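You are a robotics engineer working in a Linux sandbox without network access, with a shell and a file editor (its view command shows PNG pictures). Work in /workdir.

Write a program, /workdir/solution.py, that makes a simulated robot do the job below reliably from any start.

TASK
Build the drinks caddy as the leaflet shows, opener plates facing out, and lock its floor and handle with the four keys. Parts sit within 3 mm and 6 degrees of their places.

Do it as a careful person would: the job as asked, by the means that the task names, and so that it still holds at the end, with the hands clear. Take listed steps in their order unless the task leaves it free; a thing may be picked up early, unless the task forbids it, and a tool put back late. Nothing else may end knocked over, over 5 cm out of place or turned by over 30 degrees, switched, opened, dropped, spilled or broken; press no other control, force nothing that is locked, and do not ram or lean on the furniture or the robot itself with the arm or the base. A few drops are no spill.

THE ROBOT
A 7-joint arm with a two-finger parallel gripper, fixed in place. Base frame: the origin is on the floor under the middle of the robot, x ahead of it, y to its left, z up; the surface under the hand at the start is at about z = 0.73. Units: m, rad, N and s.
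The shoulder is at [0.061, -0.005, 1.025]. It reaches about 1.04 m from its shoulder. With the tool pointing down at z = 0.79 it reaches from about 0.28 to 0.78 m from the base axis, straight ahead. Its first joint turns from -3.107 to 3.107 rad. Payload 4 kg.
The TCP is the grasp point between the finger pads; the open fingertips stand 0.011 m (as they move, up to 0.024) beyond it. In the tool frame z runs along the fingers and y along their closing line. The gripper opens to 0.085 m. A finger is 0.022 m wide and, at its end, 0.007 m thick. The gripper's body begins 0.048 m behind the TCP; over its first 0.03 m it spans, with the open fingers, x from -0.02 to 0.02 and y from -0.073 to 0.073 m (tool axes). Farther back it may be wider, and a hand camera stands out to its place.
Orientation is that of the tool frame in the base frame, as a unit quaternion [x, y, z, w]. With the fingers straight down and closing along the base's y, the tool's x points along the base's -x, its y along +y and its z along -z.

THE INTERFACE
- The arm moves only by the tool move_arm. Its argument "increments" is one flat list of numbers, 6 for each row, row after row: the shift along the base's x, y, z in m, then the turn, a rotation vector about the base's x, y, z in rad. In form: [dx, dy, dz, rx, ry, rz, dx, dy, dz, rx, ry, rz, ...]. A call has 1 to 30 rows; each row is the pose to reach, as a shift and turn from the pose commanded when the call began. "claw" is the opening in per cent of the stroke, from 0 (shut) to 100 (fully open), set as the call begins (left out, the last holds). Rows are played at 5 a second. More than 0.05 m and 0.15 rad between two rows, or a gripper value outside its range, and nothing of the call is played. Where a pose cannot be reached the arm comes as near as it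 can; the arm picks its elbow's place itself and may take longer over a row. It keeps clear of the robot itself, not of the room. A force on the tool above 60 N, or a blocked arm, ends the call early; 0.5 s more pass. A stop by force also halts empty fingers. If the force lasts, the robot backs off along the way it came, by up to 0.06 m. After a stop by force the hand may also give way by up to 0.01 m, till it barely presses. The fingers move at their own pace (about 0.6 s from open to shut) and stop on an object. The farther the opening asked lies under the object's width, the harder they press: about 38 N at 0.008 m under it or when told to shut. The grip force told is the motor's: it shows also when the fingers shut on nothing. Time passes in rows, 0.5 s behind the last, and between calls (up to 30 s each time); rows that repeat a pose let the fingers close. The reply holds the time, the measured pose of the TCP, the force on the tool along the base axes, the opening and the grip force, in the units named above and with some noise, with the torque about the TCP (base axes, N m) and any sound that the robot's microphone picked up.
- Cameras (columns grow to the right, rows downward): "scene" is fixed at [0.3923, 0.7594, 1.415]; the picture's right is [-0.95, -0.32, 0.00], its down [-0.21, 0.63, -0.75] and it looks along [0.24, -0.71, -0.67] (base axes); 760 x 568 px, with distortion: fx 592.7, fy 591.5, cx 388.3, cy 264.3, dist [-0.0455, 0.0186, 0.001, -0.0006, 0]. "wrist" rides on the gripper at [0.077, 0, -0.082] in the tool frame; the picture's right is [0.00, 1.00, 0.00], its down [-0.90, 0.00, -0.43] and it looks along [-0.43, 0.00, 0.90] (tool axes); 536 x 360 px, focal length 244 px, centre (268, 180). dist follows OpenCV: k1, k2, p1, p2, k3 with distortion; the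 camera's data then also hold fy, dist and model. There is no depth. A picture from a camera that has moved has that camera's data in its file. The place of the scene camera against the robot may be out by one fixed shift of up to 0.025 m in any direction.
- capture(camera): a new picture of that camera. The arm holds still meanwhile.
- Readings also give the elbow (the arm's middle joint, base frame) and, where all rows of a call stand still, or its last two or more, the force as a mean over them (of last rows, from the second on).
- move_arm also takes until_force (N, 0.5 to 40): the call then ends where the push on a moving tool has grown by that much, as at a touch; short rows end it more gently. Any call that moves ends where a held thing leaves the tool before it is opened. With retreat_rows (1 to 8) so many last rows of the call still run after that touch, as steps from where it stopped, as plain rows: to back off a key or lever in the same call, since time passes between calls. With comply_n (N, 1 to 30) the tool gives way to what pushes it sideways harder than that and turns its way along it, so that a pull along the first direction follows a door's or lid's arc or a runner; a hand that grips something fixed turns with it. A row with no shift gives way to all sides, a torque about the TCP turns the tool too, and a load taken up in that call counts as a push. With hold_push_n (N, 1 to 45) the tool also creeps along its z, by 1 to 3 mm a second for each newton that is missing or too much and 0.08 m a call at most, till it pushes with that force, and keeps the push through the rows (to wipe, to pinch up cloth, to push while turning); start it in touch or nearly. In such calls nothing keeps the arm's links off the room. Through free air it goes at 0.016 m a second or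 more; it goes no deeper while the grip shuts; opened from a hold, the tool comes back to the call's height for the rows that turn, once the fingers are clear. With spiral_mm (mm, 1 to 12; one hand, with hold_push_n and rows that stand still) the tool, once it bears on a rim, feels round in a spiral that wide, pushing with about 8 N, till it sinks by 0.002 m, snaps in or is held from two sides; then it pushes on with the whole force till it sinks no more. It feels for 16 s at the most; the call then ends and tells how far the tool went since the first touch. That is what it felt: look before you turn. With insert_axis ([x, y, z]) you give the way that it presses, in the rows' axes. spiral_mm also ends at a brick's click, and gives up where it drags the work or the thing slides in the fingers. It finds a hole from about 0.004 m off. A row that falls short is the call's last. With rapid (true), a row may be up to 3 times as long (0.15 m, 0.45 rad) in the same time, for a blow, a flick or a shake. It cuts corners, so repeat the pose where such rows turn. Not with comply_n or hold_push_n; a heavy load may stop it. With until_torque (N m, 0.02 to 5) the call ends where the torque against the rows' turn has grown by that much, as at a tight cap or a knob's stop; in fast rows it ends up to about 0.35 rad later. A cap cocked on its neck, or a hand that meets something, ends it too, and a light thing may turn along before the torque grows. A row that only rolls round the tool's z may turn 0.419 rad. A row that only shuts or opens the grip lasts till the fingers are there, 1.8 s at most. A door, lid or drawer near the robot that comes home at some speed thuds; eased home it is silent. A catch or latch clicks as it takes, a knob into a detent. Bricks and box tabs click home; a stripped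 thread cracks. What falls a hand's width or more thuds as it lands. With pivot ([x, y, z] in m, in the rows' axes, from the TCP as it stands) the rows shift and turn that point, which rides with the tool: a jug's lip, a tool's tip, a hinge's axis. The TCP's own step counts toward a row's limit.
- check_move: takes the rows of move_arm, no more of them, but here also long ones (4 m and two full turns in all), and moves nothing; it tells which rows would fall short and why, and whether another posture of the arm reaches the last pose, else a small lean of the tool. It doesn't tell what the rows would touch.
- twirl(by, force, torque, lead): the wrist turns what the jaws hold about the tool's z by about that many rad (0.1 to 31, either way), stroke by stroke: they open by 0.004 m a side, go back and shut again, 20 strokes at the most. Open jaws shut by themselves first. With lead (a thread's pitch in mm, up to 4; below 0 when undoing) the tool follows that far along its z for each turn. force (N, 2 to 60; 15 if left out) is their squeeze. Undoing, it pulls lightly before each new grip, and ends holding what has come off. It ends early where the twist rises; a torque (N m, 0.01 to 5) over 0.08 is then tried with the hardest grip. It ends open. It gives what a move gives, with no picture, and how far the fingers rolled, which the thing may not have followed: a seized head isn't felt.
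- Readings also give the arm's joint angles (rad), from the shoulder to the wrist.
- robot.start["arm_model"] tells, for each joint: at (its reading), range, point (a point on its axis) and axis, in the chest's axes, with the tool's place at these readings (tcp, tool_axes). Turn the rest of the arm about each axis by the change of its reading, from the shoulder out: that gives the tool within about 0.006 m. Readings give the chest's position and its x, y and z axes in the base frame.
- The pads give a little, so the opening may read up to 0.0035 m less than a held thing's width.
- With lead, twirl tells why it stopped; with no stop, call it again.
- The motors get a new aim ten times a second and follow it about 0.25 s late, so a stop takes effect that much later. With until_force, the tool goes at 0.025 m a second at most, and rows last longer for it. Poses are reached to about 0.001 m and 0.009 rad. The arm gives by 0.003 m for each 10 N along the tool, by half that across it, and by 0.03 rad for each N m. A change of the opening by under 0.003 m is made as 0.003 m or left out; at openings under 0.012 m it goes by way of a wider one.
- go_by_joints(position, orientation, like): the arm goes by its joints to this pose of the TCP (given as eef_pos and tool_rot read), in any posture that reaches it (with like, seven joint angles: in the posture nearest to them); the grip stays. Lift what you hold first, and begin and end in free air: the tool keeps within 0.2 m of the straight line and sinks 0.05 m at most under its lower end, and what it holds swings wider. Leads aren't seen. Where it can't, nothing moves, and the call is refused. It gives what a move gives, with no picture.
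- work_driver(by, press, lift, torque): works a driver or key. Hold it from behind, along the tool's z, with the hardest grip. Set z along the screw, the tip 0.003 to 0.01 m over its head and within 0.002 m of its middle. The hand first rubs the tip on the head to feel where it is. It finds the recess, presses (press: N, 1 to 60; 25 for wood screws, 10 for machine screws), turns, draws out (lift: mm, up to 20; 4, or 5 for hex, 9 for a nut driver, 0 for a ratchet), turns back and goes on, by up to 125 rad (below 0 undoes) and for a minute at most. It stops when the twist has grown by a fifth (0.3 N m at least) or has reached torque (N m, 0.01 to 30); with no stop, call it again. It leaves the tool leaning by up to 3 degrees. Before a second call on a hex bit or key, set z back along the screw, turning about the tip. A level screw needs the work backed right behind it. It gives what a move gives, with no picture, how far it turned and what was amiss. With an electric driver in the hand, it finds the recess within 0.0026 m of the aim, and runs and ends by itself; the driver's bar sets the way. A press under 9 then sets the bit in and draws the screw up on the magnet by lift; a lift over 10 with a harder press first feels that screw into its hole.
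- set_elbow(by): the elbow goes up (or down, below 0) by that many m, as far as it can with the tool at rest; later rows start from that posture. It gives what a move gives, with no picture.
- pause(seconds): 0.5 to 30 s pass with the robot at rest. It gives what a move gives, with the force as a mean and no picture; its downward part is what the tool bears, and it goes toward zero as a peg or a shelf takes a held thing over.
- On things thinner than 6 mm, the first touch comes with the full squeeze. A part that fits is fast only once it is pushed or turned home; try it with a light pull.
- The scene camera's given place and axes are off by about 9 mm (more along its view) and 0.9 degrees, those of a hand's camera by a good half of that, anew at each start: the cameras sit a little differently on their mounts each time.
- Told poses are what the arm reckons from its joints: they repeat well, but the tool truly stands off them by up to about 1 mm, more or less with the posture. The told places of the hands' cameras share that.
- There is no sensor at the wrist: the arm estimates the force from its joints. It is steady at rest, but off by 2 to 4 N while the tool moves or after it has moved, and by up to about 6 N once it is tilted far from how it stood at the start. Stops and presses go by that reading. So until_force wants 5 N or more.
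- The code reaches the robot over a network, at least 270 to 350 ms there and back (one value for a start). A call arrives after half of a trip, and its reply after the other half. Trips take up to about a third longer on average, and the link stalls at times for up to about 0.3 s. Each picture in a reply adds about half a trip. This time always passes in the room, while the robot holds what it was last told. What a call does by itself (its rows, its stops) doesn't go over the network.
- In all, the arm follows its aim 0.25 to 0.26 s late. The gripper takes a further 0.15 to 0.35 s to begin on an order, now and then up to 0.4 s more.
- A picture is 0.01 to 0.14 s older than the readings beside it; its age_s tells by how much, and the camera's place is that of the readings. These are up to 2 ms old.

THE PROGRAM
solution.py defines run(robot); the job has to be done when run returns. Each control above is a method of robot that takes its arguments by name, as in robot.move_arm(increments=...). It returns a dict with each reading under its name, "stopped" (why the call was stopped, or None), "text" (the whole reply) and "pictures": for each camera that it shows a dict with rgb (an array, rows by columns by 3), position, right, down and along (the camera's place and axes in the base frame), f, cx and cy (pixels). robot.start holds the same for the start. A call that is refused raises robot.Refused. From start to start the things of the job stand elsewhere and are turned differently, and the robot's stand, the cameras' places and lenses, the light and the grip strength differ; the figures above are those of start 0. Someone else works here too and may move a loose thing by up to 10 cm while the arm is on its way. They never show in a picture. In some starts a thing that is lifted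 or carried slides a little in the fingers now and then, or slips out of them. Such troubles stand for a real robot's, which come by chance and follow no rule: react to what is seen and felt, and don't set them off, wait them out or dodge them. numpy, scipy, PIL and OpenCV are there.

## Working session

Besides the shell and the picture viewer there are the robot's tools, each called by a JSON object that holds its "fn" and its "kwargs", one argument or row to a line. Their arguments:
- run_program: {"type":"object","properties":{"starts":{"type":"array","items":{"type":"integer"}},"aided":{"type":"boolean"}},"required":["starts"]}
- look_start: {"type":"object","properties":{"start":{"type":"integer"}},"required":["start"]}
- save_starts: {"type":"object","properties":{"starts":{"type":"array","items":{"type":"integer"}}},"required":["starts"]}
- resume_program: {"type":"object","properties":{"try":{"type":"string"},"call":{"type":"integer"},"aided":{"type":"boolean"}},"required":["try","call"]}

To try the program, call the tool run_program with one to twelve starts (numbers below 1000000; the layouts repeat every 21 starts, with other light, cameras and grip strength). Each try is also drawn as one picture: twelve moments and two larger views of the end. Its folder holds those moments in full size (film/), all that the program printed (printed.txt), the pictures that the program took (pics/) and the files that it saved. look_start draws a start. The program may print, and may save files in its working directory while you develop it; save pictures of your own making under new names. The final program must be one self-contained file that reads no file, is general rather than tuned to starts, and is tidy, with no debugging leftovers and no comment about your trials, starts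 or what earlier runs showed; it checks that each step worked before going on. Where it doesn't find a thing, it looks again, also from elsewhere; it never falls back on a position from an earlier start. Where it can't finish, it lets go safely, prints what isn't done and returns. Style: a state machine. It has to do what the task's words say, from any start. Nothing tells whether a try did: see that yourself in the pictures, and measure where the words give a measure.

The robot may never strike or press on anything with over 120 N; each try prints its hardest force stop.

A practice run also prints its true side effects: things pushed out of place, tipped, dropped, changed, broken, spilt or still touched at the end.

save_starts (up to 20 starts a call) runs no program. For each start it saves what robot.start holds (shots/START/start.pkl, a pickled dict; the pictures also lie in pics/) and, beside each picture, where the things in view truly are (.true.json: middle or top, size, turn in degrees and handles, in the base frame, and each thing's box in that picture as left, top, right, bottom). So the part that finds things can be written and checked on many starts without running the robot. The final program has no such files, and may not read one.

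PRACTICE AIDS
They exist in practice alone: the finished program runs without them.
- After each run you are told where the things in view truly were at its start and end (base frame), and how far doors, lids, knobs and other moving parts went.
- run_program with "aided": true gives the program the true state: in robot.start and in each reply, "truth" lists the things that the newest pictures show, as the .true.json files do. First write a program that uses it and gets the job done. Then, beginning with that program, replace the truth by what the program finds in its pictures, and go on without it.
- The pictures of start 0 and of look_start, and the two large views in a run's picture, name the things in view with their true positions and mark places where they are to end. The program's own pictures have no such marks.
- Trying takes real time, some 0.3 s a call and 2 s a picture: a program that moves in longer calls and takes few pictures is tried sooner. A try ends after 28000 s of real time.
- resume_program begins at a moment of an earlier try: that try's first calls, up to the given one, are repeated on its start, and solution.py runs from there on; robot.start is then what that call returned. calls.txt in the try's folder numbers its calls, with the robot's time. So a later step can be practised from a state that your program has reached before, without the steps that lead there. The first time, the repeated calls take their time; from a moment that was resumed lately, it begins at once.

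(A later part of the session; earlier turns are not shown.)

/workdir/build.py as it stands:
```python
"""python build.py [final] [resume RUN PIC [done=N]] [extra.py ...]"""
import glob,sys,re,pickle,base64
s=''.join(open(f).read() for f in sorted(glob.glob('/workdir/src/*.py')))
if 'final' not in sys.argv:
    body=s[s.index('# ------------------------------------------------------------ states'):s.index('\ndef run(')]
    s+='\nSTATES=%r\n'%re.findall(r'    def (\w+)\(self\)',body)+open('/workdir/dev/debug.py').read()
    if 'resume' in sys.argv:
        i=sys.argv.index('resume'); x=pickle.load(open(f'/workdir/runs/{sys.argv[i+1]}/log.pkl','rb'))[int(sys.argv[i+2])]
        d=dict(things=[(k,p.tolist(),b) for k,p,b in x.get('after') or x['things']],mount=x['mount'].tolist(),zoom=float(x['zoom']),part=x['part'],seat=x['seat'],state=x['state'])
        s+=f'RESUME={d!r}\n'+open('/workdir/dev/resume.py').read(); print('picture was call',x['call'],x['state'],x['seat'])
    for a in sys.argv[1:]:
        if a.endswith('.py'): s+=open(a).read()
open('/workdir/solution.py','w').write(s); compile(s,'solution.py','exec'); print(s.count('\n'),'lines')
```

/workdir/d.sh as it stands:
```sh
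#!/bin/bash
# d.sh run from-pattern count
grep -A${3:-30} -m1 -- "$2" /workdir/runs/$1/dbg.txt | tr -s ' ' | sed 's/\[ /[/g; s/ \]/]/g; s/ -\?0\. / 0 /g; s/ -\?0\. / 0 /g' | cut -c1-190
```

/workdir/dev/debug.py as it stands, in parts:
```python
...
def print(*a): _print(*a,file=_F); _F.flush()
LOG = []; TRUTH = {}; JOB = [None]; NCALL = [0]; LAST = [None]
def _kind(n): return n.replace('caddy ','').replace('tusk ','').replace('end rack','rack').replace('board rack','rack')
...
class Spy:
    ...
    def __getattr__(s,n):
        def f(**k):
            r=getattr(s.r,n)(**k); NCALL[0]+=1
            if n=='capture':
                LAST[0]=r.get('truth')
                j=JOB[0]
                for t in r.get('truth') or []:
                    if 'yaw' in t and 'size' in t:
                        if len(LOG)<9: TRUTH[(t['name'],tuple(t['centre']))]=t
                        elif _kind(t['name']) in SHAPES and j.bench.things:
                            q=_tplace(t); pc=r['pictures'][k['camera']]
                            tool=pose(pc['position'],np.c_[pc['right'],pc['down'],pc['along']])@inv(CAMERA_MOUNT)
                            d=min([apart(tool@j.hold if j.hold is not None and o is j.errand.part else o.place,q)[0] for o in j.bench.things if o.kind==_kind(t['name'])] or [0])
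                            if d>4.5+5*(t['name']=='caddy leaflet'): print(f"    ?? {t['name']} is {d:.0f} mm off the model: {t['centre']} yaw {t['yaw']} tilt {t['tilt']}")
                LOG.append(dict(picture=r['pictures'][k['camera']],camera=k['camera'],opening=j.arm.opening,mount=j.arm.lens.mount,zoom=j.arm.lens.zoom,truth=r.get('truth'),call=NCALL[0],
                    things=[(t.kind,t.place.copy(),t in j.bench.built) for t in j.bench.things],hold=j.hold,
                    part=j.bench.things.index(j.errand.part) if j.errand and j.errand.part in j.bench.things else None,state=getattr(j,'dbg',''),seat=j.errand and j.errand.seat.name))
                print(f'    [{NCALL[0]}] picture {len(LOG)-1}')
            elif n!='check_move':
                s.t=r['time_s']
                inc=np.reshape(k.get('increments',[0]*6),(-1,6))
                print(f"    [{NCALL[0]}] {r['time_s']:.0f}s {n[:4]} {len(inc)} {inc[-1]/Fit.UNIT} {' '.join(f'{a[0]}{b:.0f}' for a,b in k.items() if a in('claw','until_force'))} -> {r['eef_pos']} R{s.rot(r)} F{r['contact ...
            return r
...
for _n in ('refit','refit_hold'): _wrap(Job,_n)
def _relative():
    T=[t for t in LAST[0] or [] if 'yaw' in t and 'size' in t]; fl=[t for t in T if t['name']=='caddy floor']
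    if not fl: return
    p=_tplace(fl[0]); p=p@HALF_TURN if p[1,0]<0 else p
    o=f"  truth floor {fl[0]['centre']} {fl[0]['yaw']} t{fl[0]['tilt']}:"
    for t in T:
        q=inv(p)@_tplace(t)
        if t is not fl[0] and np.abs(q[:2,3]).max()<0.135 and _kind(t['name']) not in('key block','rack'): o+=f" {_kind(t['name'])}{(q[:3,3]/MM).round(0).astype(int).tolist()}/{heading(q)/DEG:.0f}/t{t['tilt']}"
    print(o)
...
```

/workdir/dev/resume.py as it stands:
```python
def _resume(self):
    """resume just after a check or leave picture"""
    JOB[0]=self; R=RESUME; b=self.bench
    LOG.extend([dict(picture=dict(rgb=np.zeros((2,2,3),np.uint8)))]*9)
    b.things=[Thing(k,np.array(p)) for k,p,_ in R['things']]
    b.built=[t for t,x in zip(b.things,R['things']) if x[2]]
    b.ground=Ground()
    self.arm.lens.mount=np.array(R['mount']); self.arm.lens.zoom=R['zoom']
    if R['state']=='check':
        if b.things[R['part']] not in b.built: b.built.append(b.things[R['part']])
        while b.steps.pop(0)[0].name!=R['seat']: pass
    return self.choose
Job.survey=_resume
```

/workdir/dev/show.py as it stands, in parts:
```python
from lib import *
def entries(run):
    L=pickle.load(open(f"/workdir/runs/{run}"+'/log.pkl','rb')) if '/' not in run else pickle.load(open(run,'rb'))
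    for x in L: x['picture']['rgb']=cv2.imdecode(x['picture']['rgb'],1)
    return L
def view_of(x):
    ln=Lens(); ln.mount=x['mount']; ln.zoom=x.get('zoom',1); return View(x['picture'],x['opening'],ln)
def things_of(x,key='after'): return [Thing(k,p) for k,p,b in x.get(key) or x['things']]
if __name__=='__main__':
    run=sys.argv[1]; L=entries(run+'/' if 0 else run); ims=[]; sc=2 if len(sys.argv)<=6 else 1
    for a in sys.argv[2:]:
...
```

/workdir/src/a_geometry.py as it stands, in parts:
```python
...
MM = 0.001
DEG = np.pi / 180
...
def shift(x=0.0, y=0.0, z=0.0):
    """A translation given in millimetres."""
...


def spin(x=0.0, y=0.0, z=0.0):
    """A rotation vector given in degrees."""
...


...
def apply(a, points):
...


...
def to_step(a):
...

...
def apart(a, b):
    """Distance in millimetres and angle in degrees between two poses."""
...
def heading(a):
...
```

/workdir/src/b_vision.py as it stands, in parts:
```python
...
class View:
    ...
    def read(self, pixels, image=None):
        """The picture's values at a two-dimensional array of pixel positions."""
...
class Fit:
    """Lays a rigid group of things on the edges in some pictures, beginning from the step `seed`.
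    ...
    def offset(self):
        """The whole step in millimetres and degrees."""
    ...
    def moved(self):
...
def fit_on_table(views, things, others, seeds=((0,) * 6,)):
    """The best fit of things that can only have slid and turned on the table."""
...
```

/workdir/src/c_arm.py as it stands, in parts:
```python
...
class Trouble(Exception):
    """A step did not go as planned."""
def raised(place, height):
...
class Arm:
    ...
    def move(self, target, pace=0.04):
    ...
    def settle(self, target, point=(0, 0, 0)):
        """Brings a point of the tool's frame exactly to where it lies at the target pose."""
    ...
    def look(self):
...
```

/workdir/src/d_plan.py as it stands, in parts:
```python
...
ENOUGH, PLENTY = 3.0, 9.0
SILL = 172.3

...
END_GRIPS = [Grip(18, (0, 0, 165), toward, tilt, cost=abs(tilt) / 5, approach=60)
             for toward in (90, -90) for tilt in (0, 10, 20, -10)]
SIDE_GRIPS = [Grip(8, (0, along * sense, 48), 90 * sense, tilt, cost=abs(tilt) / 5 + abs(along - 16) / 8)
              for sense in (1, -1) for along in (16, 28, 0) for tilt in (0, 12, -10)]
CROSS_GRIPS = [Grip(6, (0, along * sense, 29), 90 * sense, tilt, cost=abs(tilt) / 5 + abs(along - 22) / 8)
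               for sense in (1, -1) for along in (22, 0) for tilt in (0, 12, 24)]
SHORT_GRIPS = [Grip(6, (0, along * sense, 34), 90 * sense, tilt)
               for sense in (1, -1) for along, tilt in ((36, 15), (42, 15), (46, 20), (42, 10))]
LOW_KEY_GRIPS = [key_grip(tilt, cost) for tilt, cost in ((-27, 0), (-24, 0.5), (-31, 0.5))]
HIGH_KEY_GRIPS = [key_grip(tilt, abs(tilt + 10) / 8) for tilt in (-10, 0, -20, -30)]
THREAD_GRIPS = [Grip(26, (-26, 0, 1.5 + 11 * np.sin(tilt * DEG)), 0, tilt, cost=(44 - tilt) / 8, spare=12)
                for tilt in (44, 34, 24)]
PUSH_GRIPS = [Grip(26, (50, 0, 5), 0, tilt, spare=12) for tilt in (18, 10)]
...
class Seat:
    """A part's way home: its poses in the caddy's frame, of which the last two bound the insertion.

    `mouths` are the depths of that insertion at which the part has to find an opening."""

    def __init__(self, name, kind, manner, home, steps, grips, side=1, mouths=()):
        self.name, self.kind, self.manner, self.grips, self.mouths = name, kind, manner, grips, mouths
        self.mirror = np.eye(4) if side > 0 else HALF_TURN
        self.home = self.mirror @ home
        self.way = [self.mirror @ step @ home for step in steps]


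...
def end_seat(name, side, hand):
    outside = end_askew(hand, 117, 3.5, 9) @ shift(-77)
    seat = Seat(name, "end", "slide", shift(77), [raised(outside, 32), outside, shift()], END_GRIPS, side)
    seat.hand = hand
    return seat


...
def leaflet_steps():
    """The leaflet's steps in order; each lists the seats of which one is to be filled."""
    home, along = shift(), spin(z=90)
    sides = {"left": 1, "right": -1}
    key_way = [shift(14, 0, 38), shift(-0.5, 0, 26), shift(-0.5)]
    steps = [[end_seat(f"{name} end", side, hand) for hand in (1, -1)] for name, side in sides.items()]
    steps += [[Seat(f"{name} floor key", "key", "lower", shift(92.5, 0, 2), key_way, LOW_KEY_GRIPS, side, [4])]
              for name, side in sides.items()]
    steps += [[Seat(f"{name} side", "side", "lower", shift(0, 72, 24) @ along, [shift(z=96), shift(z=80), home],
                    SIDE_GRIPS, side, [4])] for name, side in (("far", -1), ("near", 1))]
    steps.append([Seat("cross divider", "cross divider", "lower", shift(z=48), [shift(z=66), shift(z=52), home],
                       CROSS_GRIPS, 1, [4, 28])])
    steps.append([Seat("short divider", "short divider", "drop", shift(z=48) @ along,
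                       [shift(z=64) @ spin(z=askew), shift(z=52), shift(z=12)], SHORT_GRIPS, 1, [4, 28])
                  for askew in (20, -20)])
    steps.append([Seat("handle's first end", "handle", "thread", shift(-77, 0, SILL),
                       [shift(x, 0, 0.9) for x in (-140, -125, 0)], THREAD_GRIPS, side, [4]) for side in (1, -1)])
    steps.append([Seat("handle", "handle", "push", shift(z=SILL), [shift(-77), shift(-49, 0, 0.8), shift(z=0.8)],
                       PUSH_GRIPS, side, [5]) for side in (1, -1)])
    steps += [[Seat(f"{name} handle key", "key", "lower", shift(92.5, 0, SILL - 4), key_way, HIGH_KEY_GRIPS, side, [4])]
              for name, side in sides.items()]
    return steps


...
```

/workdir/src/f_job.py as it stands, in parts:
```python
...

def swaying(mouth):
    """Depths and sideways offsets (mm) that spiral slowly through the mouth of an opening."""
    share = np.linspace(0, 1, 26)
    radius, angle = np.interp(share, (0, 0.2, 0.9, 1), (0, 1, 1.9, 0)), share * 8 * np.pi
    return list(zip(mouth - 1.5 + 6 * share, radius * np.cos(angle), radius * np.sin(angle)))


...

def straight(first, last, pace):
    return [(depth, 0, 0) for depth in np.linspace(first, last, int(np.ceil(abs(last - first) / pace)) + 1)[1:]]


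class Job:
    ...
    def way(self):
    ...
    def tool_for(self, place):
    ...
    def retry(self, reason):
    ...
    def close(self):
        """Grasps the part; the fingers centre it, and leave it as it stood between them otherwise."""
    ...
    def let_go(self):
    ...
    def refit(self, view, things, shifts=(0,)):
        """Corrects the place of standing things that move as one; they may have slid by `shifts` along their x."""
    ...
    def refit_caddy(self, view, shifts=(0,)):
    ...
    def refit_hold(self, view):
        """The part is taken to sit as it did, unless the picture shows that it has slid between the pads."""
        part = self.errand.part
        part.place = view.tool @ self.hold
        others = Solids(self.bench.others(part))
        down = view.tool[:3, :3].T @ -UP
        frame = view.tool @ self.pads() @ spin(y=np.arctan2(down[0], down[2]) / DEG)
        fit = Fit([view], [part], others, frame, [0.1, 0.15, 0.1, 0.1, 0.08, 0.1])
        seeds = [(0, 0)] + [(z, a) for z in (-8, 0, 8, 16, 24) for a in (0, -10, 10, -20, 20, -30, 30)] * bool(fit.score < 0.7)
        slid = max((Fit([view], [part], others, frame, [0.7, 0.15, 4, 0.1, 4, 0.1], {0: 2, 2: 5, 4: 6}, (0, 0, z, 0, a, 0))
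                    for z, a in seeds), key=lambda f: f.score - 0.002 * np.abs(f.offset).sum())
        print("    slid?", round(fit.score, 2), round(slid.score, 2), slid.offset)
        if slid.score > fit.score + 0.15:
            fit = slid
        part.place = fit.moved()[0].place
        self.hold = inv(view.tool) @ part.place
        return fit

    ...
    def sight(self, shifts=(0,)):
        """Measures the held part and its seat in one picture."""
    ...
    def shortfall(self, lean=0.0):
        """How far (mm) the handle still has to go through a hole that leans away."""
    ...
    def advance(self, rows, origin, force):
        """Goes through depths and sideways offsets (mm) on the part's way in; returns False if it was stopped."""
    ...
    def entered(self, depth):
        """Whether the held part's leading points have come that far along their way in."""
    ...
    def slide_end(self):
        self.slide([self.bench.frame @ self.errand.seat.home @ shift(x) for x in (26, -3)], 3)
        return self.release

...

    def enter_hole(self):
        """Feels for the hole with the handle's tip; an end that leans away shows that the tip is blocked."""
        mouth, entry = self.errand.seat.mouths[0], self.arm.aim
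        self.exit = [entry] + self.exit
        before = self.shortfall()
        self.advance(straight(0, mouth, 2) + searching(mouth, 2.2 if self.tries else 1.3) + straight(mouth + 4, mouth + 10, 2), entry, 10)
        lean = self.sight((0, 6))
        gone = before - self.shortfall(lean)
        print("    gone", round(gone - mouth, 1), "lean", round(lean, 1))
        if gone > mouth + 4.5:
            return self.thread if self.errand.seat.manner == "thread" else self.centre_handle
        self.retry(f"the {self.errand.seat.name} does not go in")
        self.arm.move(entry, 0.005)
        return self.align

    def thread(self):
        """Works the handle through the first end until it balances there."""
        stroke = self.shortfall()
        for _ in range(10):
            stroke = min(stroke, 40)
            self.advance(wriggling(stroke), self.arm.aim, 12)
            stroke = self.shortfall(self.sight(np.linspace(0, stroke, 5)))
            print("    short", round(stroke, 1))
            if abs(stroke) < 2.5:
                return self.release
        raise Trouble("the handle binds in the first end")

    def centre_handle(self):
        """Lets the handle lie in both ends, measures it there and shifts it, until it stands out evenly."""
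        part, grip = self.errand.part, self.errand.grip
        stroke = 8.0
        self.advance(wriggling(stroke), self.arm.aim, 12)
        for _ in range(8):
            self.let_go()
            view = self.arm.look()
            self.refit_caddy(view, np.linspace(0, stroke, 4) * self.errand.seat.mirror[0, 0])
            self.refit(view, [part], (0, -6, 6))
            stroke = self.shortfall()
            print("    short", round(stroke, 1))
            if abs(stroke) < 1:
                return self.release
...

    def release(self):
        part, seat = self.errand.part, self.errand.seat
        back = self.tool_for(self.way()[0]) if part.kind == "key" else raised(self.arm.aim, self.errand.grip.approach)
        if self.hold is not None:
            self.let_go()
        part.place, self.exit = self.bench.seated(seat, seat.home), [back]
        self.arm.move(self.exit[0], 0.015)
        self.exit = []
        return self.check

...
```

View /workdir/pics/a.png

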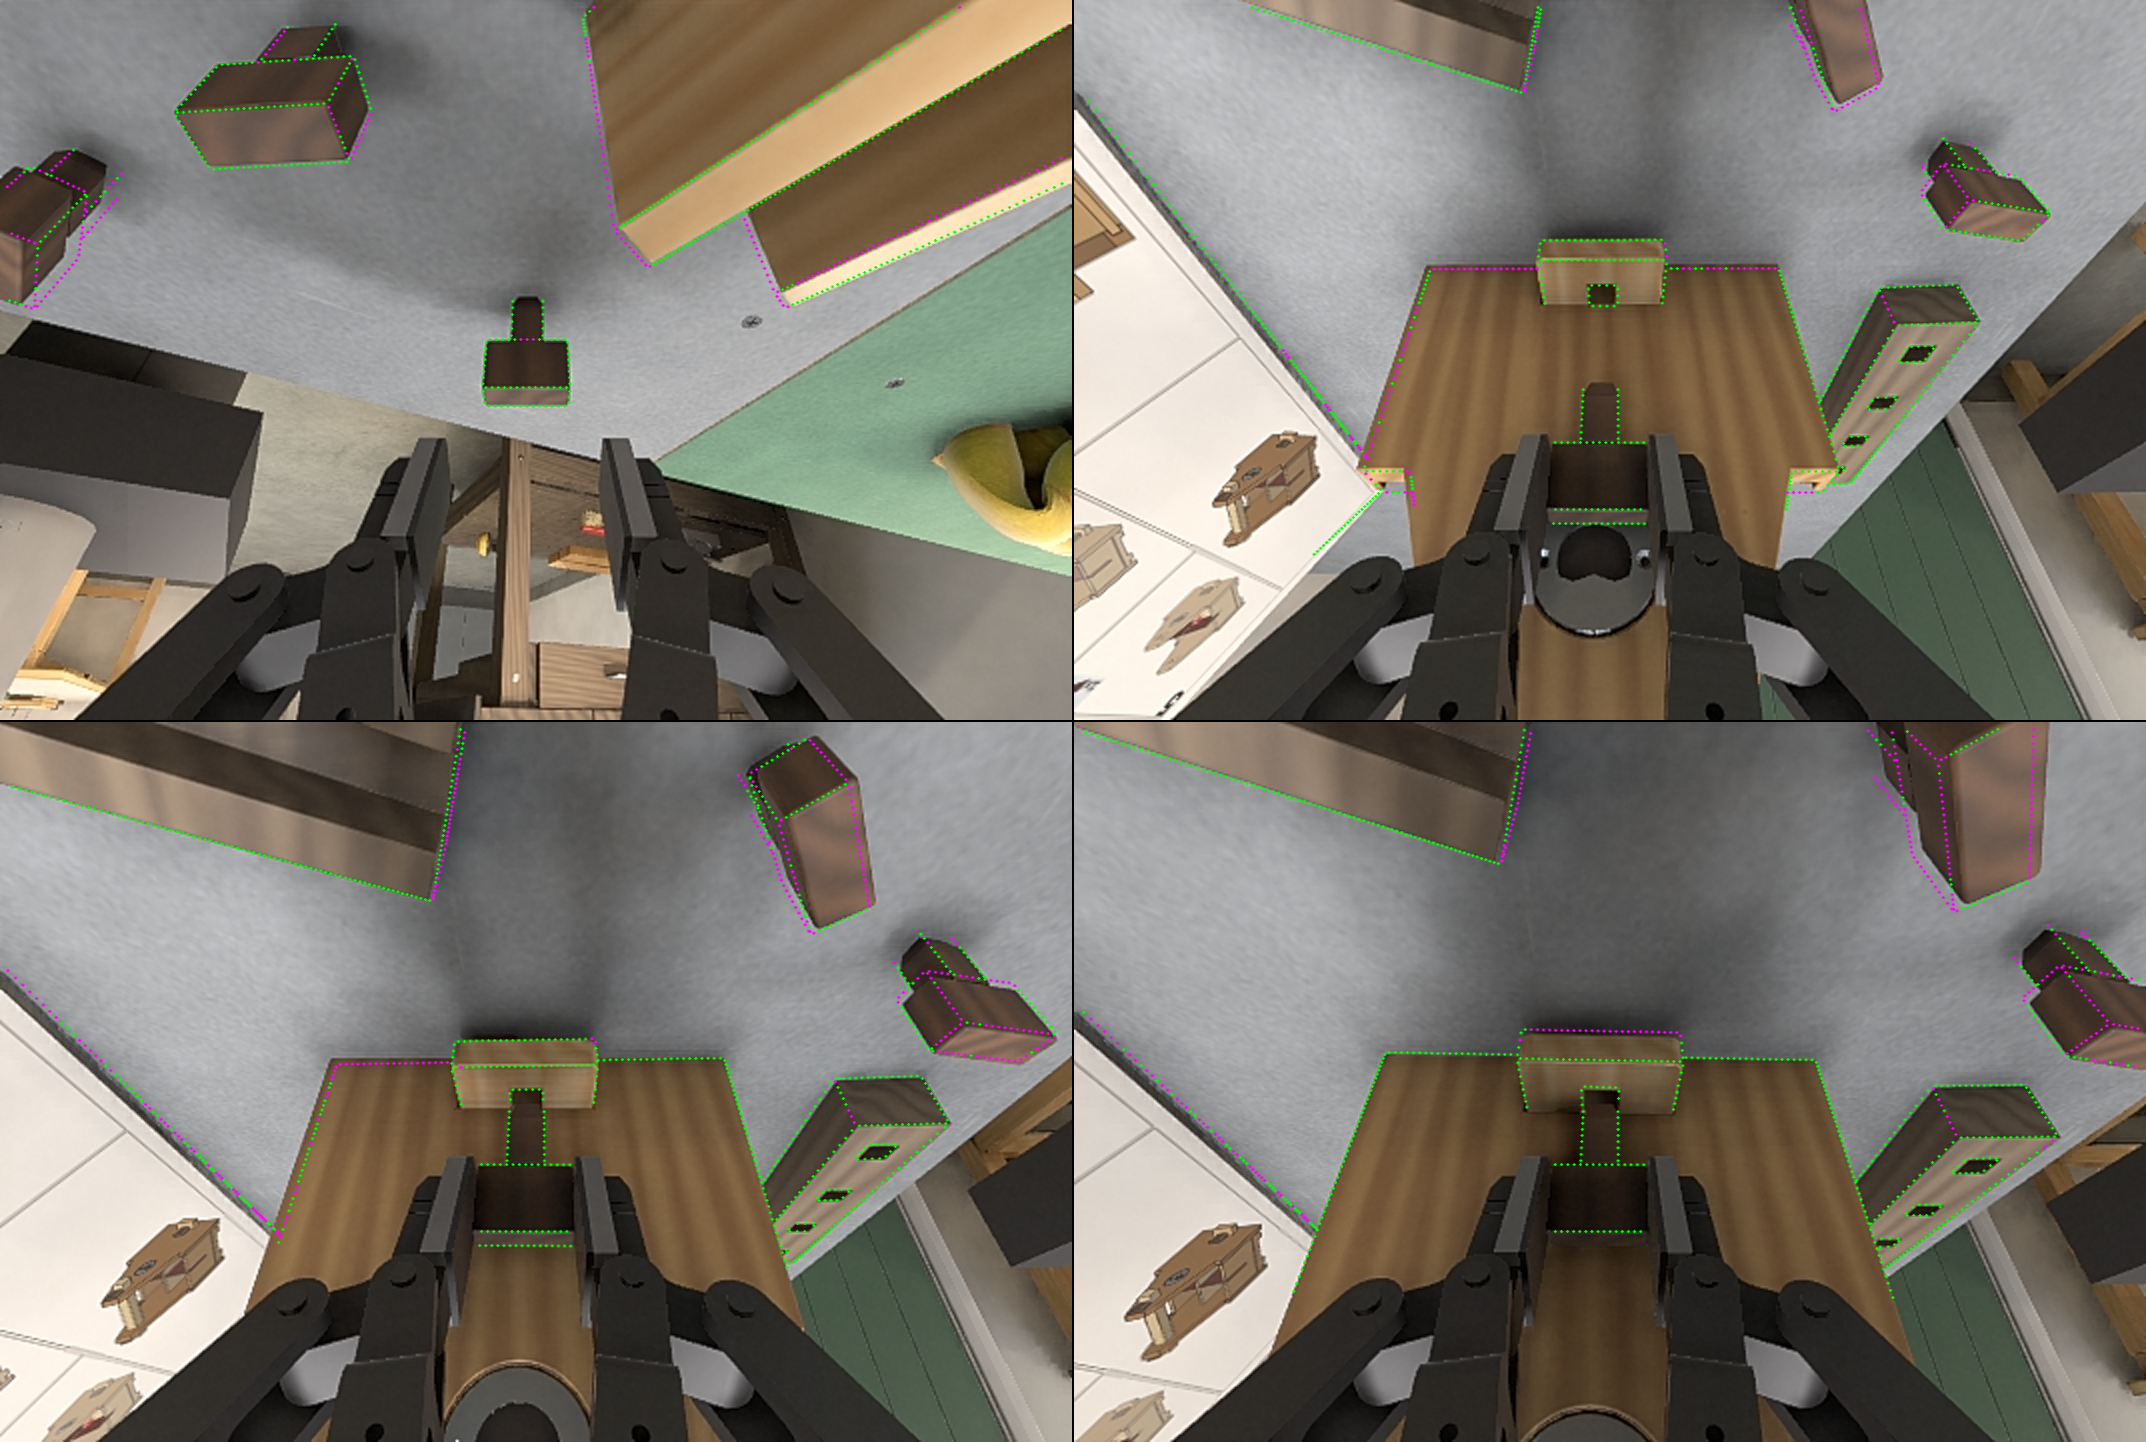

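```bash
cd /workdir; grep -h "truth floor" runs/019_start58/dbg.txt runs/019_start67/dbg.txt runs/019_start35/dbg.txt | cut -c1-260; cd dev;  python - <<'E'
from show import *
L=entries('019_start58')
print(to_step(L[36]['mount'])/Fit.UNIT, L[36]['zoom'])
for i in (36,37,38):
    x=L[i]; print(i,[(t['name'],t['centre'],t['yaw'],t['tilt']) for t in x['truth'] if t['name'] in('caddy end',)], [(k,p[:3,3].round(4).tolist(),round(heading(p)/DEG,1)) for k,p,b in (x.get('after') or x['things']) if k in('end',) or (k=='key' and p[2,3]>0.74)])
    v=view_of(x); T=things_of(x); fl=[t for t in T if t.kind=='floor'][0]
    f=fit_on_table([v],[fl],[t for t in T if t is not fl]); print('floor only',f.score,f.count,f.offset,f.moved()[0].place[:3,3].round(4).tolist())
    for e in [t for t in T if t.kind=='end']:
        f=fit_on_table([v],[e],[t for t in T if t is not e]); print('end only',f.score,f.count,f.offset)
E
```

```text
  truth floor [0.521, 0.046, 0.742] -92.0 t0: end[78, 0, 0]/-0/t0
  truth floor [0.521, 0.048, 0.742] -93.0 t0: end[77, 1, 0]/-0/t0 end[-79, 0, 0]/-180/t0
  truth floor [0.521, 0.048, 0.742] -93.0 t0: end[77, 1, 0]/-0/t0 end[-79, 0, 0]/-180/t0 key[93, 0, 2]/-0/t0
  truth floor [0.559, 0.243, 0.742] -92.0 t0: end[78, 0, 0]/-0/t0 handle[-26, -132, 0]/-169/t0
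  truth floor [0.559, 0.244, 0.742] -92.0 t0: end[77, 0, 0]/-0/t0 end[-78, 0, 0]/-180/t0 handle[-27, -132, 0]/-169/t0
  truth floor [0.559, 0.243, 0.742] -92.0 t0: end[78, 0, 0]/-0/t0 end[-77, 0, 0]/-180/t0 handle[-26, -132, 0]/-169/t0 key[92, -1, 2]/-180/t0
  truth floor [0.559, 0.243, 0.742] -92.0 t0: end[78, 0, 0]/-0/t0 end[-77, 0, 0]/-180/t0 handle[-26, -132, 0]/-169/t0 key[92, -1, 2]/-180/t0 key[-92, 1, 2]/-1/t0
  truth floor [0.559, 0.243, 0.742] -92.0 t0: end[78, 0, 0]/-0/t0 side[2, -72, 24]/90/t0 end[-77, 0, 0]/-180/t0 handle[-26, -132, 0]/-169/t0 key[93, -1, 2]/-180/t0 key[-92, 1, 2]/-0/t0
  truth floor [0.546, 0.23, 0.742] 84.0 t0: end[77, 0, 0]/1/t0
  truth floor [0.545, 0.23, 0.742] 83.0 t0: end[78, 0, 0]/1/t0 end[-78, 0, 0]/-180/t0
  truth floor [0.545, 0.23, 0.742] 83.0 t0: end[78, 0, 0]/1/t0 end[-78, 0, 0]/-180/t0 key[93, 1, 2]/1/t0
  truth floor [0.545, 0.229, 0.742] 83.0 t0: end[79, 1, 0]/1/t0 end[-77, 0, 0]/-180/t0 key[-93, 0, 2]/-180/t0 key[94, 0, 2]/1/t0
  truth floor [0.545, 0.23, 0.742] 84.0 t0: end[77, 0, 0]/0/t0 side[1, -72, 24]/-90/t0 end[-78, 1, 0]/-180/t0 key[-94, 0, 2]/-180/t0 key[93, 0, 2]/0/t0
  truth floor [0.545, 0.23, 0.742] 84.0 t0: end[77, 0, 0]/0/t0 side[1, -72, 24]/-90/t0 end[-77, 0, 0]/-180/t0 side[2, 72, 24]/-90/t0 key[-93, 0, 2]/-180/t0 key[93, -1, 2]/0/t0
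  truth floor [0.545, 0.23, 0.742] 84.0 t0: end[77, 0, 0]/0/t0 side[0, -72, 24]/-90/t0 cross divider[0, 0, 48]/0/t0 end[-78, 0, 0]/-180/t0 side[-1, 72, 24]/-90/t0 key[-93, 0, 2]/-180/t0 key[93, -1, 2]/0/t0
  truth floor [0.545, 0.23, 0.742] 84.0 t0: end[77, 0, 0]/0/t0 side[1, -72, 24]/-90/t0 cross divider[1, -1, 48]/0/t0 end[-78, 0, 0]/-180/t0 side[2, 72, 24]/-90/t0 short divider[1, -1, 48]/-90/t0 key[-93, 0, 2]/-180/t0 key[93, -1, 2]/0/t0
[  4.28  -3.02 -11.61  -0.18  -0.34  -0.06] 1.0025686839345223
36 [('caddy end', [0.524, 0.125, 0.836], 87.0, 0), ('caddy end', [0.517, -0.031, 0.836], -93.0, 0)] [('end', [0.5215, 0.1258, 0.73], np.float64(88.2)), ('end', [0.5167, -0.0281, 0.73], np.float64(-91.8)), ('key', [0.5147, -0.0582, 0.7699], np.float64(-93.2))]
floor only 0.9532859874992746 76 [ 0.24 -1.49 -0.17  0.    0.   -0.87] [0.5206, 0.049, 0.7298]
end only 0.0 0 [0. 0. 0. 0. 0. 0.]
end only 0.970655329432054 119 [ 3.14  0.92  0.64 -0.   -0.   -1.24]
37 [('caddy end', [0.524, 0.125, 0.836], 87.0, 0), ('caddy end', [0.517, -0.03, 0.836], -92.0, 0)] [('end', [0.5252, 0.1235, 0.73], np.float64(87.1)), ('end', [0.5173, -0.0303, 0.73], np.float64(-92.9)), ('key', [0.5162, -0.0439, 0.7586], np.float64(-91.6))]
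floor only 0.9568071575362254 84 [ 2.36  0.44 -0.15 -0.   -0.    0.24] [0.5209, 0.049, 0.7298]
end only 0.0 0 [-0.  0.  0.  0.  0.  0.]
end only 0.9801880440941588 136 [ 0.24  0.32  0.51 -0.   -0.    0.41]
38 [('caddy end', [0.524, 0.125, 0.836], 87.0, 0), ('caddy end', [0.517, -0.03, 0.836], -92.0, 0)] [('end', [0.5254, 0.1236, 0.73], np.float64(87.0)), ('end', [0.5173, -0.0302, 0.73], np.float64(-93.0)), ('key', [0.5163, -0.0461, 0.7572], np.float64(-93.0))]
floor only 0.9298339477171693 83 [ 2.17  2.23 -0.53 -0.   -0.01  1.28] [0.5193, 0.0489, 0.7295]
end only 0.0 0 [ 0.  0.  0.  0.  0. -0.]
end only 0.9798937717192013 132 [ 0.31  0.35  0.45 -0.   -0.    0.46]
```

```bash
cd /workdir; ./d.sh 019_start67 "== near side" 70 | sed -n '14,48p'; cd dev; python show.py 019_start67 48 49; python - <<'E'
from show import *
L=entries('019_start67')
for i in (47,48,49):
    x=L[i]; print(i,[(t['name'][6:],t['centre'],t['yaw'],t['tilt']) for t in x['truth'] if t['name'] in('caddy end','caddy side','caddy floor')]); print('   ', [(k,(p@shift(z={'end':106,'side':36,'floor':12}[k]))[:3,3].round(4).tolist(),float(round(heading(p)/DEG,1))) for k,p,b in (x.get('after') or x['things']) if k in('end','side','floor')])
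E
```

```text
 carry
 [185] 330s move 7 [-0.08 -0.01 197.1 -0.04 -0.08 -0.] -> [0.595, -0.0773, 1.0431] R[-0. 0.1 0.1] F[-0.2, 1.2, -1.0] T[0.0, -0.05, -0.14] w8.1 el1.29 
 [186] 334s move 12 [-108.19 340.48 -0.15 0.11 0.24 84.94] -> [0.487, 0.2631, 1.042] R[-0.2 0 84.7] F[0.3, 0.6, 0.2] T[-0.18, 0.06, -0.22] w8.1 el1.28 
 [187] picture 46
 slid? 0.94 0.98 [0.38 -0.05 -1. 0.14 0.28 -0.09]
 refit_hold side x1 score 0.94 n134 off [0.11 -0.03 -0.05 0.12 0.1 -0.09]
 [188] 336s move 4 [0.03 -0.11 -119.87 -0.05 -0.02 -0.06] -> [0.4866, 0.2631, 0.9223] R[0.1 0.1 0.] F[0.3, 1.2, 0.3] T[-0.15, 0.03, -0.04] w8.1 el1.23 
 align
 [189] picture 47
 slid? 0.94 0.97 [0.18 -0.07 -1.03 0.03 0.03 0.08]
 refit_hold side x1 score 0.94 n135 off [-0.02 -0.05 -0.09 0.02 0.03 0.08]
 refit floor x6 score 0.89 n634 off [0.03 -0.84 -0.09 0 -0.03 0.12]
 [190] 338s move 1 [0.99 -0.17 -16.02 -0.04 0.02 0.21] -> [0.4883, 0.2623, 0.9061] R[-0.1 0.1 0.3] F[0.0, 3.1, -0.2] T[-0.32, -0.01, 0.07] w8.1 el1.23 
 [191] 339s move 1 [-0.17 0.19 0.1 0 0 -0.] -> [0.4881, 0.2628, 0.9059] R[-0.1 0.1 -0.] F[0.5, 2.3, -0.1] T[-0.23, 0.16, 0.01] w8.1 el1.23 
 [192] picture 48
 slid? 0.93 0.97 [0.21 -0.03 -0.97 0.01 0.06 0.]
 refit_hold side x1 score 0.93 n135 off [0.01 0 -0.08 0.02 0.05 0.01]
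 refit floor x6 score 0.90 n629 off [0.05 -0.03 0.02 0 -0.01 0.02]
 [193] 341s move 1 [0. 0.05 0.08 0 0 -0.] -> [0.4881, 0.2628, 0.906] R[0. 0 0.] F[0.5, 2.4, -0.1] T[-0.25, 0.16, 0.01] w8.1 el1.23 
 insert
 [194] 348s move 30 [0. 0 -15. 0 0 0.] u15 -> [0.4882, 0.2636, 0.8926] R[-0.3 0 0.2] F[0.6, 2.9, 3.2] T[-0.51, 0.09, -0.03] w8.1 el1.22 
 ?? caddy end is 6 mm off the model: [0.556, 0.162, 0.836] yaw -92.0 tilt 2
 ?? caddy side is 6 mm off the model: [0.488, 0.246, 0.859] yaw -2.0 tilt 7
 [195] picture 49
 slid? 0.83 0.94 [0.72 -0.02 -0.66 0.03 -5.71 0.08]
 refit_hold side x1 score 0.83 n129 off [0.04 0 0.04 -0.11 -0.02 0.05]
 refit floor x6 score 0.88 n590 off [0.1 0.11 -0.01 0 0.01 0.01]
 gone [14.29 13.49] of 9
 [196] 352s move 18 [-0.06 -0.22 -68.4 0.11 -0.01 -0.06] u15 -> [0.4877, 0.2632, 0.8515] R[0.2 0.2 -0.2] F[-0.9, 1.7, 1.3] T[-0.25, 0.12, -0.22] w8.1 el1.20 stopped in row 12: the force on t
 gone [55.16 54.54] of 76.5
!! retry the near side does not go in
 [197] 354s move 7 [0.29 -0.34 54.76 0.21 -0.2 0.05] -> [0.4881, 0.2624, 0.9066] R[0.2 -0.2 0.1] F[0.2, 0.9, -1.0] T[0.13, 0.17, -0.15] w8.1 el1.23 
 align
 ?? caddy side is 26 mm off the model: [0.488, 0.241, 0.881] yaw -2.0 tilt 34
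 [198] picture 50
47 [('floor', [0.559, 0.243, 0.742], -92.0, 0), ('end', [0.562, 0.321, 0.836], 88.0, 0), ('side', [0.631, 0.242, 0.79], 178.0, 0), ('end', [0.556, 0.166, 0.836], -92.0, 0), ('side', [0.487, 0.247, 0.886], -2.0, 0)]
    [('floor', [0.5594, 0.2446, 0.742], 88.3), ('end', [0.5617, 0.3216, 0.836], 88.3), ('side', [0.6314, 0.2425, 0.79], -1.7), ('end', [0.5571, 0.1677, 0.836], -91.7), ('side', [0.486, 0.2467, 0.8857], 178.0)]
48 [('floor', [0.559, 0.243, 0.742], -92.0, 0), ('end', [0.562, 0.321, 0.836], 88.0, 0), ('side', [0.631, 0.242, 0.79], 178.0, 0), ('end', [0.556, 0.166, 0.836], -92.0, 0), ('side', [0.488, 0.247, 0.87], -2.0, 0)]
    [('floor', [0.5594, 0.2447, 0.742], 88.3), ('end', [0.5617, 0.3217, 0.836], 88.3), ('side', [0.6314, 0.2426, 0.79], -1.7), ('end', [0.5572, 0.1677, 0.836], -91.7), ('side', [0.4871, 0.2469, 0.8697], 178.4)]
49 [('floor', [0.559, 0.243, 0.742], -92.0, 0), ('end', [0.562, 0.321, 0.836], 88.0, 0), ('side', [0.631, 0.242, 0.79], 178.0, 0), ('end', [0.556, 0.162, 0.836], -92.0, 2), ('side', [0.488, 0.246, 0.859], -2.0, 7)]
    [('floor', [0.5593, 0.2448, 0.742], 88.3), ('end', [0.5616, 0.3218, 0.836], 88.3), ('side', [0.6313, 0.2427, 0.79], -1.7), ('end', [0.5571, 0.1678, 0.836], -91.7), ('side', [0.4873, 0.2475, 0.8561], 178.4)]
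```

View /workdir/pics/a.png

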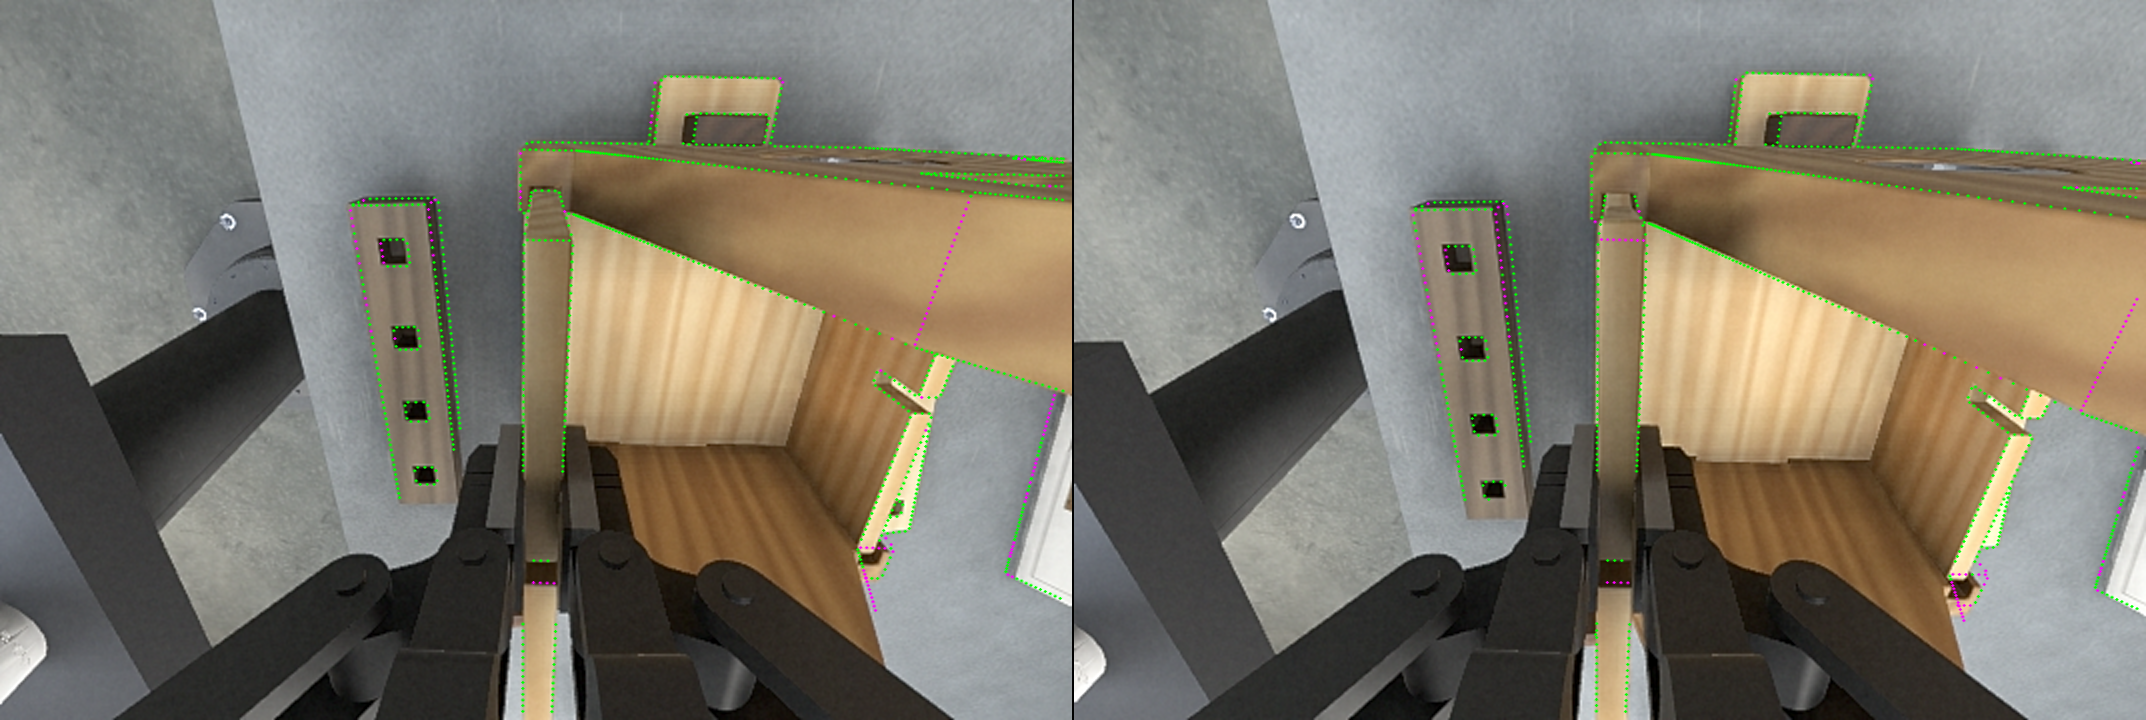

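```bash
cd /workdir; cat > /tmp/p1.py <<'E'
import re
def sub(f,a,b,n=1):
    s=open(f).read(); assert s.count(a)>=1,(f,a); open(f,'w').write(s.replace(a,b) if n==0 else s.replace(a,b,n))
def cut(f,a,z,b):
    s=open(f).read(); i=s.index(a); j=s.index(z,i); open(f,'w').write(s[:i]+b+s[j:])
A,B,C,D,E,F=[f'/workdir/src/{x}.py' for x in 'a_geometry b_vision c_arm d_plan e_find f_job'.split()]
E
cp /tmp/p1.py dev/ed.py; cd dev; python - <<'E'
from ed import *
sub(D,'SILL = 172.3','SILL = 172.5')
sub(D,'''    `mouths` are the depths of that insertion at which the part has to find an opening."""''','''    `mouths` are the depths of that insertion at which the part has to find an opening,
    each with how far to sway there along the part's x and y (all in mm)."""''')
cut(D,'    key_way = ','    return steps','''    key_way = [shift(14, 0, 38), shift(0, 0, 26), home]
    nose_down = shift(-77, 0, SILL + 9.6) @ spin(y=2) @ shift(z=-9)
    steps = [[end_seat(f"{name} end", side, hand) for hand in (1, -1)] for name, side in sides.items()]
    steps += [[Seat(f"{name} floor key", "key", "press", shift(92.5, 0, 2), key_way, LOW_KEY_GRIPS, side, [(4, 0.5, 2.2)])]
              for name, side in sides.items()]
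    steps += [[Seat(f"{name} side", "side", "lower", shift(0, 72, 24) @ along, [shift(z=96), shift(z=80), home],
                    SIDE_GRIPS, side, [(4, 3.2, 0.7)])] for name, side in (("far", -1), ("near", 1))]
    steps.append([Seat("cross divider", "cross divider", "lower", shift(z=48), [shift(z=66), shift(z=52), home],
                       CROSS_GRIPS, 1, [(4, 2.6, 0.5), (28, 0.3, 2.2)])])
    steps.append([Seat("short divider", "short divider", "drop", shift(z=48) @ along,
                       [shift(z=64) @ spin(z=askew), shift(z=52), shift(z=12)], SHORT_GRIPS, 1, [(4, 0.5, 2.2), (28, 2.2, 0.3)])
                  for askew in (20, -20)])
    steps.append([Seat("handle's first end", "handle", "thread", shift(-77, 0, SILL),
                       [shift(77, 0, -SILL) @ nose_down @ shift(x) for x in (-140, -125, 0)], THREAD_GRIPS, side) for side in (1, -1)])
    steps.append([Seat("handle", "handle", "push", shift(z=SILL), [shift(x, 0, 0.6) for x in (-77, -48, 0)], PUSH_GRIPS, side)
                  for side in (1, -1)])
    steps += [[Seat(f"{name} handle key", "key", "lower", shift(92.5, 0, SILL - 4), key_way, HIGH_KEY_GRIPS, side, [(4, 1.9, 1.9)])]
              for name, side in sides.items()]
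''')
sub(D,'''    seat = Seat(name, "end", "slide", shift(77), [raised(outside, 32), outside, shift()], END_GRIPS, side)''','''    seat = Seat(name, "end", "slide", shift(77), [raised(outside, 32), outside, shift()], END_GRIPS, side)''')
sub(D,'''[shift(77, 0, -SILL) @ nose_down @ shift(x) for x in (-140, -125, 0)]''','''[nose_down @ shift(x) @ shift(77, 0, -SILL) for x in (-140, -125, 0)]''')
cut(F,'def swaying(','def straight(','''def swaying(mouth, across, along):
    """Depths and sideways offsets (mm) that sway slowly through the mouth of an opening."""
    share = np.linspace(0, 1, 46)
    size, angle = np.interp(share, (0, 0.15, 0.5, 0.9, 1), (0, 0.6, 1, 1, 0)), share * 10 * np.pi
    return list(zip(mouth - 1.5 + 6 * share, across * size * np.cos(angle), along * size * np.sin(angle)))


def creeping(first, last, radius=1.4):
    """A slow advance in circles that swell and shrink, so that an end that leans along is set free again."""
    swells = int(np.ceil(abs(last - first) / 5))
    share = np.linspace(0, 1, 27 * swells + 1)[1:]
    size, angle = radius * np.abs(np.sin(share * swells * np.pi)), share * swells * 7.5 * np.pi
    return list(zip(first + (last - first) * share, size * np.cos(angle), size * np.sin(angle)))


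''')
sub(F,'        if slid.score > fit.score + 0.15:','        if slid.score > fit.score + (0.05 if abs(slid.offset[4]) > 3 else 0.15):')
sub(F,'for x in (26, -3)]','for x in (26, -5)]')
cut(F,'    def enter_hole(','    def release(','''    def enter_hole(self):
        """Feels for the hole with the handle's tip; an end that leans away shows that the tip is blocked."""
        entry = self.arm.aim
        self.exit = [entry] + self.exit
        before = self.shortfall()
        self.advance(straight(0, 4, 1) + creeping(4, 14, 2.2 if self.tries else 1.5) + creeping(14, 18), entry, 10)
        lean = self.sight((0, 6))
        depth = before - self.shortfall(lean) - 4
        print("    gone", round(depth, 1), "lean", round(lean, 1))
        if depth > 6:
            return self.thread if self.errand.seat.manner == "thread" else self.centre_handle
        self.retry(f"the {self.errand.seat.name} does not go in")
        self.arm.move(entry, 0.005)
        return self.align

    def thread(self):
        """Slides the handle nose down, so that it cannot bind, until it balances in the first end."""
        stroke, before = self.shortfall(), self.bench.frame
        while stroke > 2 and apart(before, self.bench.frame)[0] < 25:
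            self.advance(straight(0, min(stroke, 25), 2), self.arm.aim, 12)
            stroke = self.shortfall(self.sight((0, 8, 16, 24)))
            print("    short", round(stroke, 1))
            self.arm.settle(self.tool_for(self.way()[-1] @ shift(-self.shortfall())), self.hold[:3, 3])
        if stroke > 2:
            raise Trouble("the handle binds in the first end")
        self.arm.move(self.tool_for(raised(self.bench.frame @ self.errand.seat.home, 0.5)), 0.002)
        return self.release

    def centre_handle(self):
        """Lets the handle lie in both ends, measures it there and shifts it, until it stands out evenly."""
        part, grip = self.errand.part, self.errand.grip
        stroke = self.shortfall()
        self.advance(creeping(0, stroke), self.arm.aim, 12)
        for _ in range(8):
            self.let_go()
            view = self.arm.look()
            self.refit_caddy(view, np.linspace(0, stroke, 4) * self.errand.seat.mirror[0, 0])
            self.refit(view, [part], (0, -6, 6))
            stroke = self.shortfall()
            print("    short", round(stroke, 1))
            if abs(stroke) < 1.2:
                return self.release
            self.close()
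            self.advance([(x, y, z + 0.6) for x, y, z in creeping(0, stroke)], self.arm.aim, 12)
        raise Trouble("the handle does not come to the middle")

    def insert(self):
        """Goes in slowly, swaying at each mouth, and sees after each that the part has passed it."""
        seat, kind = self.errand.seat, self.errand.part.kind
        start, home = self.way()[-2:]
        length = apart(start, home)[0]
        clear, depth, passed = self.arm.aim, 0.0, True
        self.exit = [clear] + self.exit
        if seat.manner == "press":
            self.advance([(0, -x, 0) for x in range(1, 5)], clear, 15)
        entry = self.arm.aim
        for mouth, across, along in seat.mouths if kind != "key" or self.tries else []:
            beyond = min(mouth + 11, length)
            rows = straight(depth, mouth - 1.5, 4) + swaying(mouth, across, along) + straight(mouth + 4.5, beyond, 2.5)
            passed, depth = self.advance(rows, entry, 15), beyond
            if passed and kind != "key":
                self.sight()
                passed = self.entered(mouth + 6)
            if not passed:
                break
        if passed:
            rows = straight(0, 10, 1.5) if depth == 0 else []
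            rows += straight(max(depth, 10), length - 4, 5) if length - depth > 4 else []
            rows += straight(length - 4, length + 3, 1.5) if seat.manner != "drop" else [(length, 0, 0)]
            self.advance(rows, entry, 15)
            if self.entered(length - 3.5):
                return self.release
        self.retry(f"the {seat.name} does not go in")
        self.arm.move(entry, 0.008)
        self.arm.move(clear)
        return self.align

''')
E
cd ..; grep -n "picture" runs/019_start35/dbg.txt | sed -n '55,75p' | tr '\n' ' '; grep -n -B8 "== handle's first" runs/019_start35/dbg.txt | cut -c1-150
```

```text
394:    [207] picture 54 401:    [210] picture 55 412:    [214] picture 56 422:    [219] picture 57 433:    [226] picture 58 438:    [228] picture 59 444:    [231] picture 60 452:    [235] picture 61 459:    [237] picture 62 465:    [239] picture 63 480:    [241] picture 64 495:    [243] picture 65 510:    [245] picture 66 526:    [247] picture 67 542:    [249] picture 68 558:    [251] picture 69 574:    [253] picture 70 590:    [255] picture 71 409-    [212] 397s move 1 [0. 0. 0. 0. 0. 0.] c18 -> [0.5496, 0.2653, 0.8472] R[ 0.5 -0.2 -0. ] F[-1.4, -0.1, 0.0] T[0.09, 0.05, 0.16] w14.8 el1.33 
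410-    [213] 399s move 3 [ 0.  0. 40.  0. -0. -0.]  -> [0.5487, 0.2648, 0.8877] R[-0.4  0.1  0. ] F[-1.0, 0.1, -1.2] T[0.17, 0.05, -0.05] w14.8 el1.3
411-  check
412-    [214] picture 56
413-    refit floor x8 score 0.90 n603 off [ 0.54 -0.16  0.1  -0.01 -0.01  0.12]
414-    seated 0.97 0.97 70 [-0.2  0.4 -0.5  0.  -0.1 -0.2]
415-  truth floor [0.545, 0.23, 0.742] 84.0 t0: end[77, 0, 0]/0/t0 side[1, -72, 24]/-90/t0 cross divider[1, -1, 48]/0/t0 end[-78, 0, 0]/-180/t0 side[2
416-  choose
417:== handle's first end: handle at [0.675, 0.085, 0.73] merit 8.3 grip [-42.69   0.    26.42] z [ 0.69 -0.   -0.72]
```

```bash
cd /workdir/dev; python - <<'E'
from ed import *
sub(F,'''            self.arm.settle(self.tool_for(self.way()[-1] @ shift(-self.shortfall())), self.hold[:3, 3])''','''            left = self.shortfall()
            self.arm.settle(self.tool_for(self.way()[-1] @ shift(-left)), apply(self.hold, (left * MM, 0, 9 * MM)))''')
G='/workdir/dev/debug.py'
sub(G,'''                print(f'    [{NCALL[0]}] picture {len(LOG)-1}')''','''                print(f'    [{NCALL[0]}] picture {len(LOG)-1}')
                if j.errand and 'handle' in j.errand.seat.name and j.dbg not in('approach','carry','check'): _relative(('end','handle','key'))''')
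sub(G,'def _relative():','def _relative(only=None):')
sub(G,"not in('key block','rack'): o+=","not in('key block','rack') and (not only or (_kind(t['name']) in only and (t['name']!='tusk key' or q[2,3]>0.1))): o+=")
sub(G,"if d>4.5+5*(t['name']=='caddy leaflet')","if d>4.5+5*(t['name']=='caddy leaflet')+9*any(o.kind=='short divider' for o in j.bench.built)")
E
cd ..; python build.py resume 019_start35 56
```

```text
picture was call 214 check short divider
1697 lines
```

{"fn": "resume_program", "kwargs": {
  "try": "019_start35",
  "call": 213,
  "aided": true
}}

```text
start 35: the program ran to its end; ended at 634 s after 114 calls; force stops 0; side effects: none; picture: runs/020_start35/film.png
truly, at the start (base frame, m): caddy floor middle [0.545, 0.233, 0.742], turned 85.0 degrees; caddy end middle [0.571, 0.424, 0.844], turned 105.0 degrees; caddy side middle [0.556, 0.478, 0.774], turned -75.0 degrees; cross divider middle [0.542, 0.528, 0.762], turned -75.0 degrees; caddy end middle [0.549, -0.092, 0.844], turned -94.0 degrees; caddy side middle [0.546, -0.148, 0.774], turned -94.0 degrees; short divider middle [0.542, -0.2, 0.762], turned -94.0 degrees; caddy handle middle [0.675, 0.085, 0.739], turned -93.0 degrees; tusk key middle [0.423, 0.503, 0.751], turned -101.0 degrees; tusk key middle [0.361, 0.16, 0.751], turned 21.0 degrees; tusk key middle [0.42, -0.126, 0.751], turned -112.0 degrees; tusk key middle [0.405, 0.455, 0.751], turned -73.0 degrees; key block middle [0.418, 0.17, 0.742], turned -90.0 degrees; end rack middle [0.557, 0.474, 0.743], turned -75.0 degrees
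truly, at the end (base frame, m): caddy floor middle [0.545, 0.23, 0.742], turned 84.0 degrees; caddy end middle [0.553, 0.308, 0.836], turned 84.0 degrees; caddy side middle [0.617, 0.223, 0.79], turned -6.0 degrees; cross divider middle [0.545, 0.231, 0.802], turned 84.0 degrees; caddy end middle [0.536, 0.154, 0.836], turned -96.0 degrees; caddy side middle [0.474, 0.239, 0.79], turned -6.0 degrees; short divider middle [0.545, 0.231, 0.802], turned -6.0 degrees; caddy handle middle [0.545, 0.233, 0.911], turned -96.0 degrees; tusk key middle [0.535, 0.137, 0.753], turned -96.0 degrees; tusk key middle [0.555, 0.325, 0.919], turned 84.0 degrees; tusk key middle [0.535, 0.141, 0.919], turned 83.0 degrees; key block middle [0.418, 0.17, 0.742], turned -90.0 degrees
Done: the caddy is built and locked.
```

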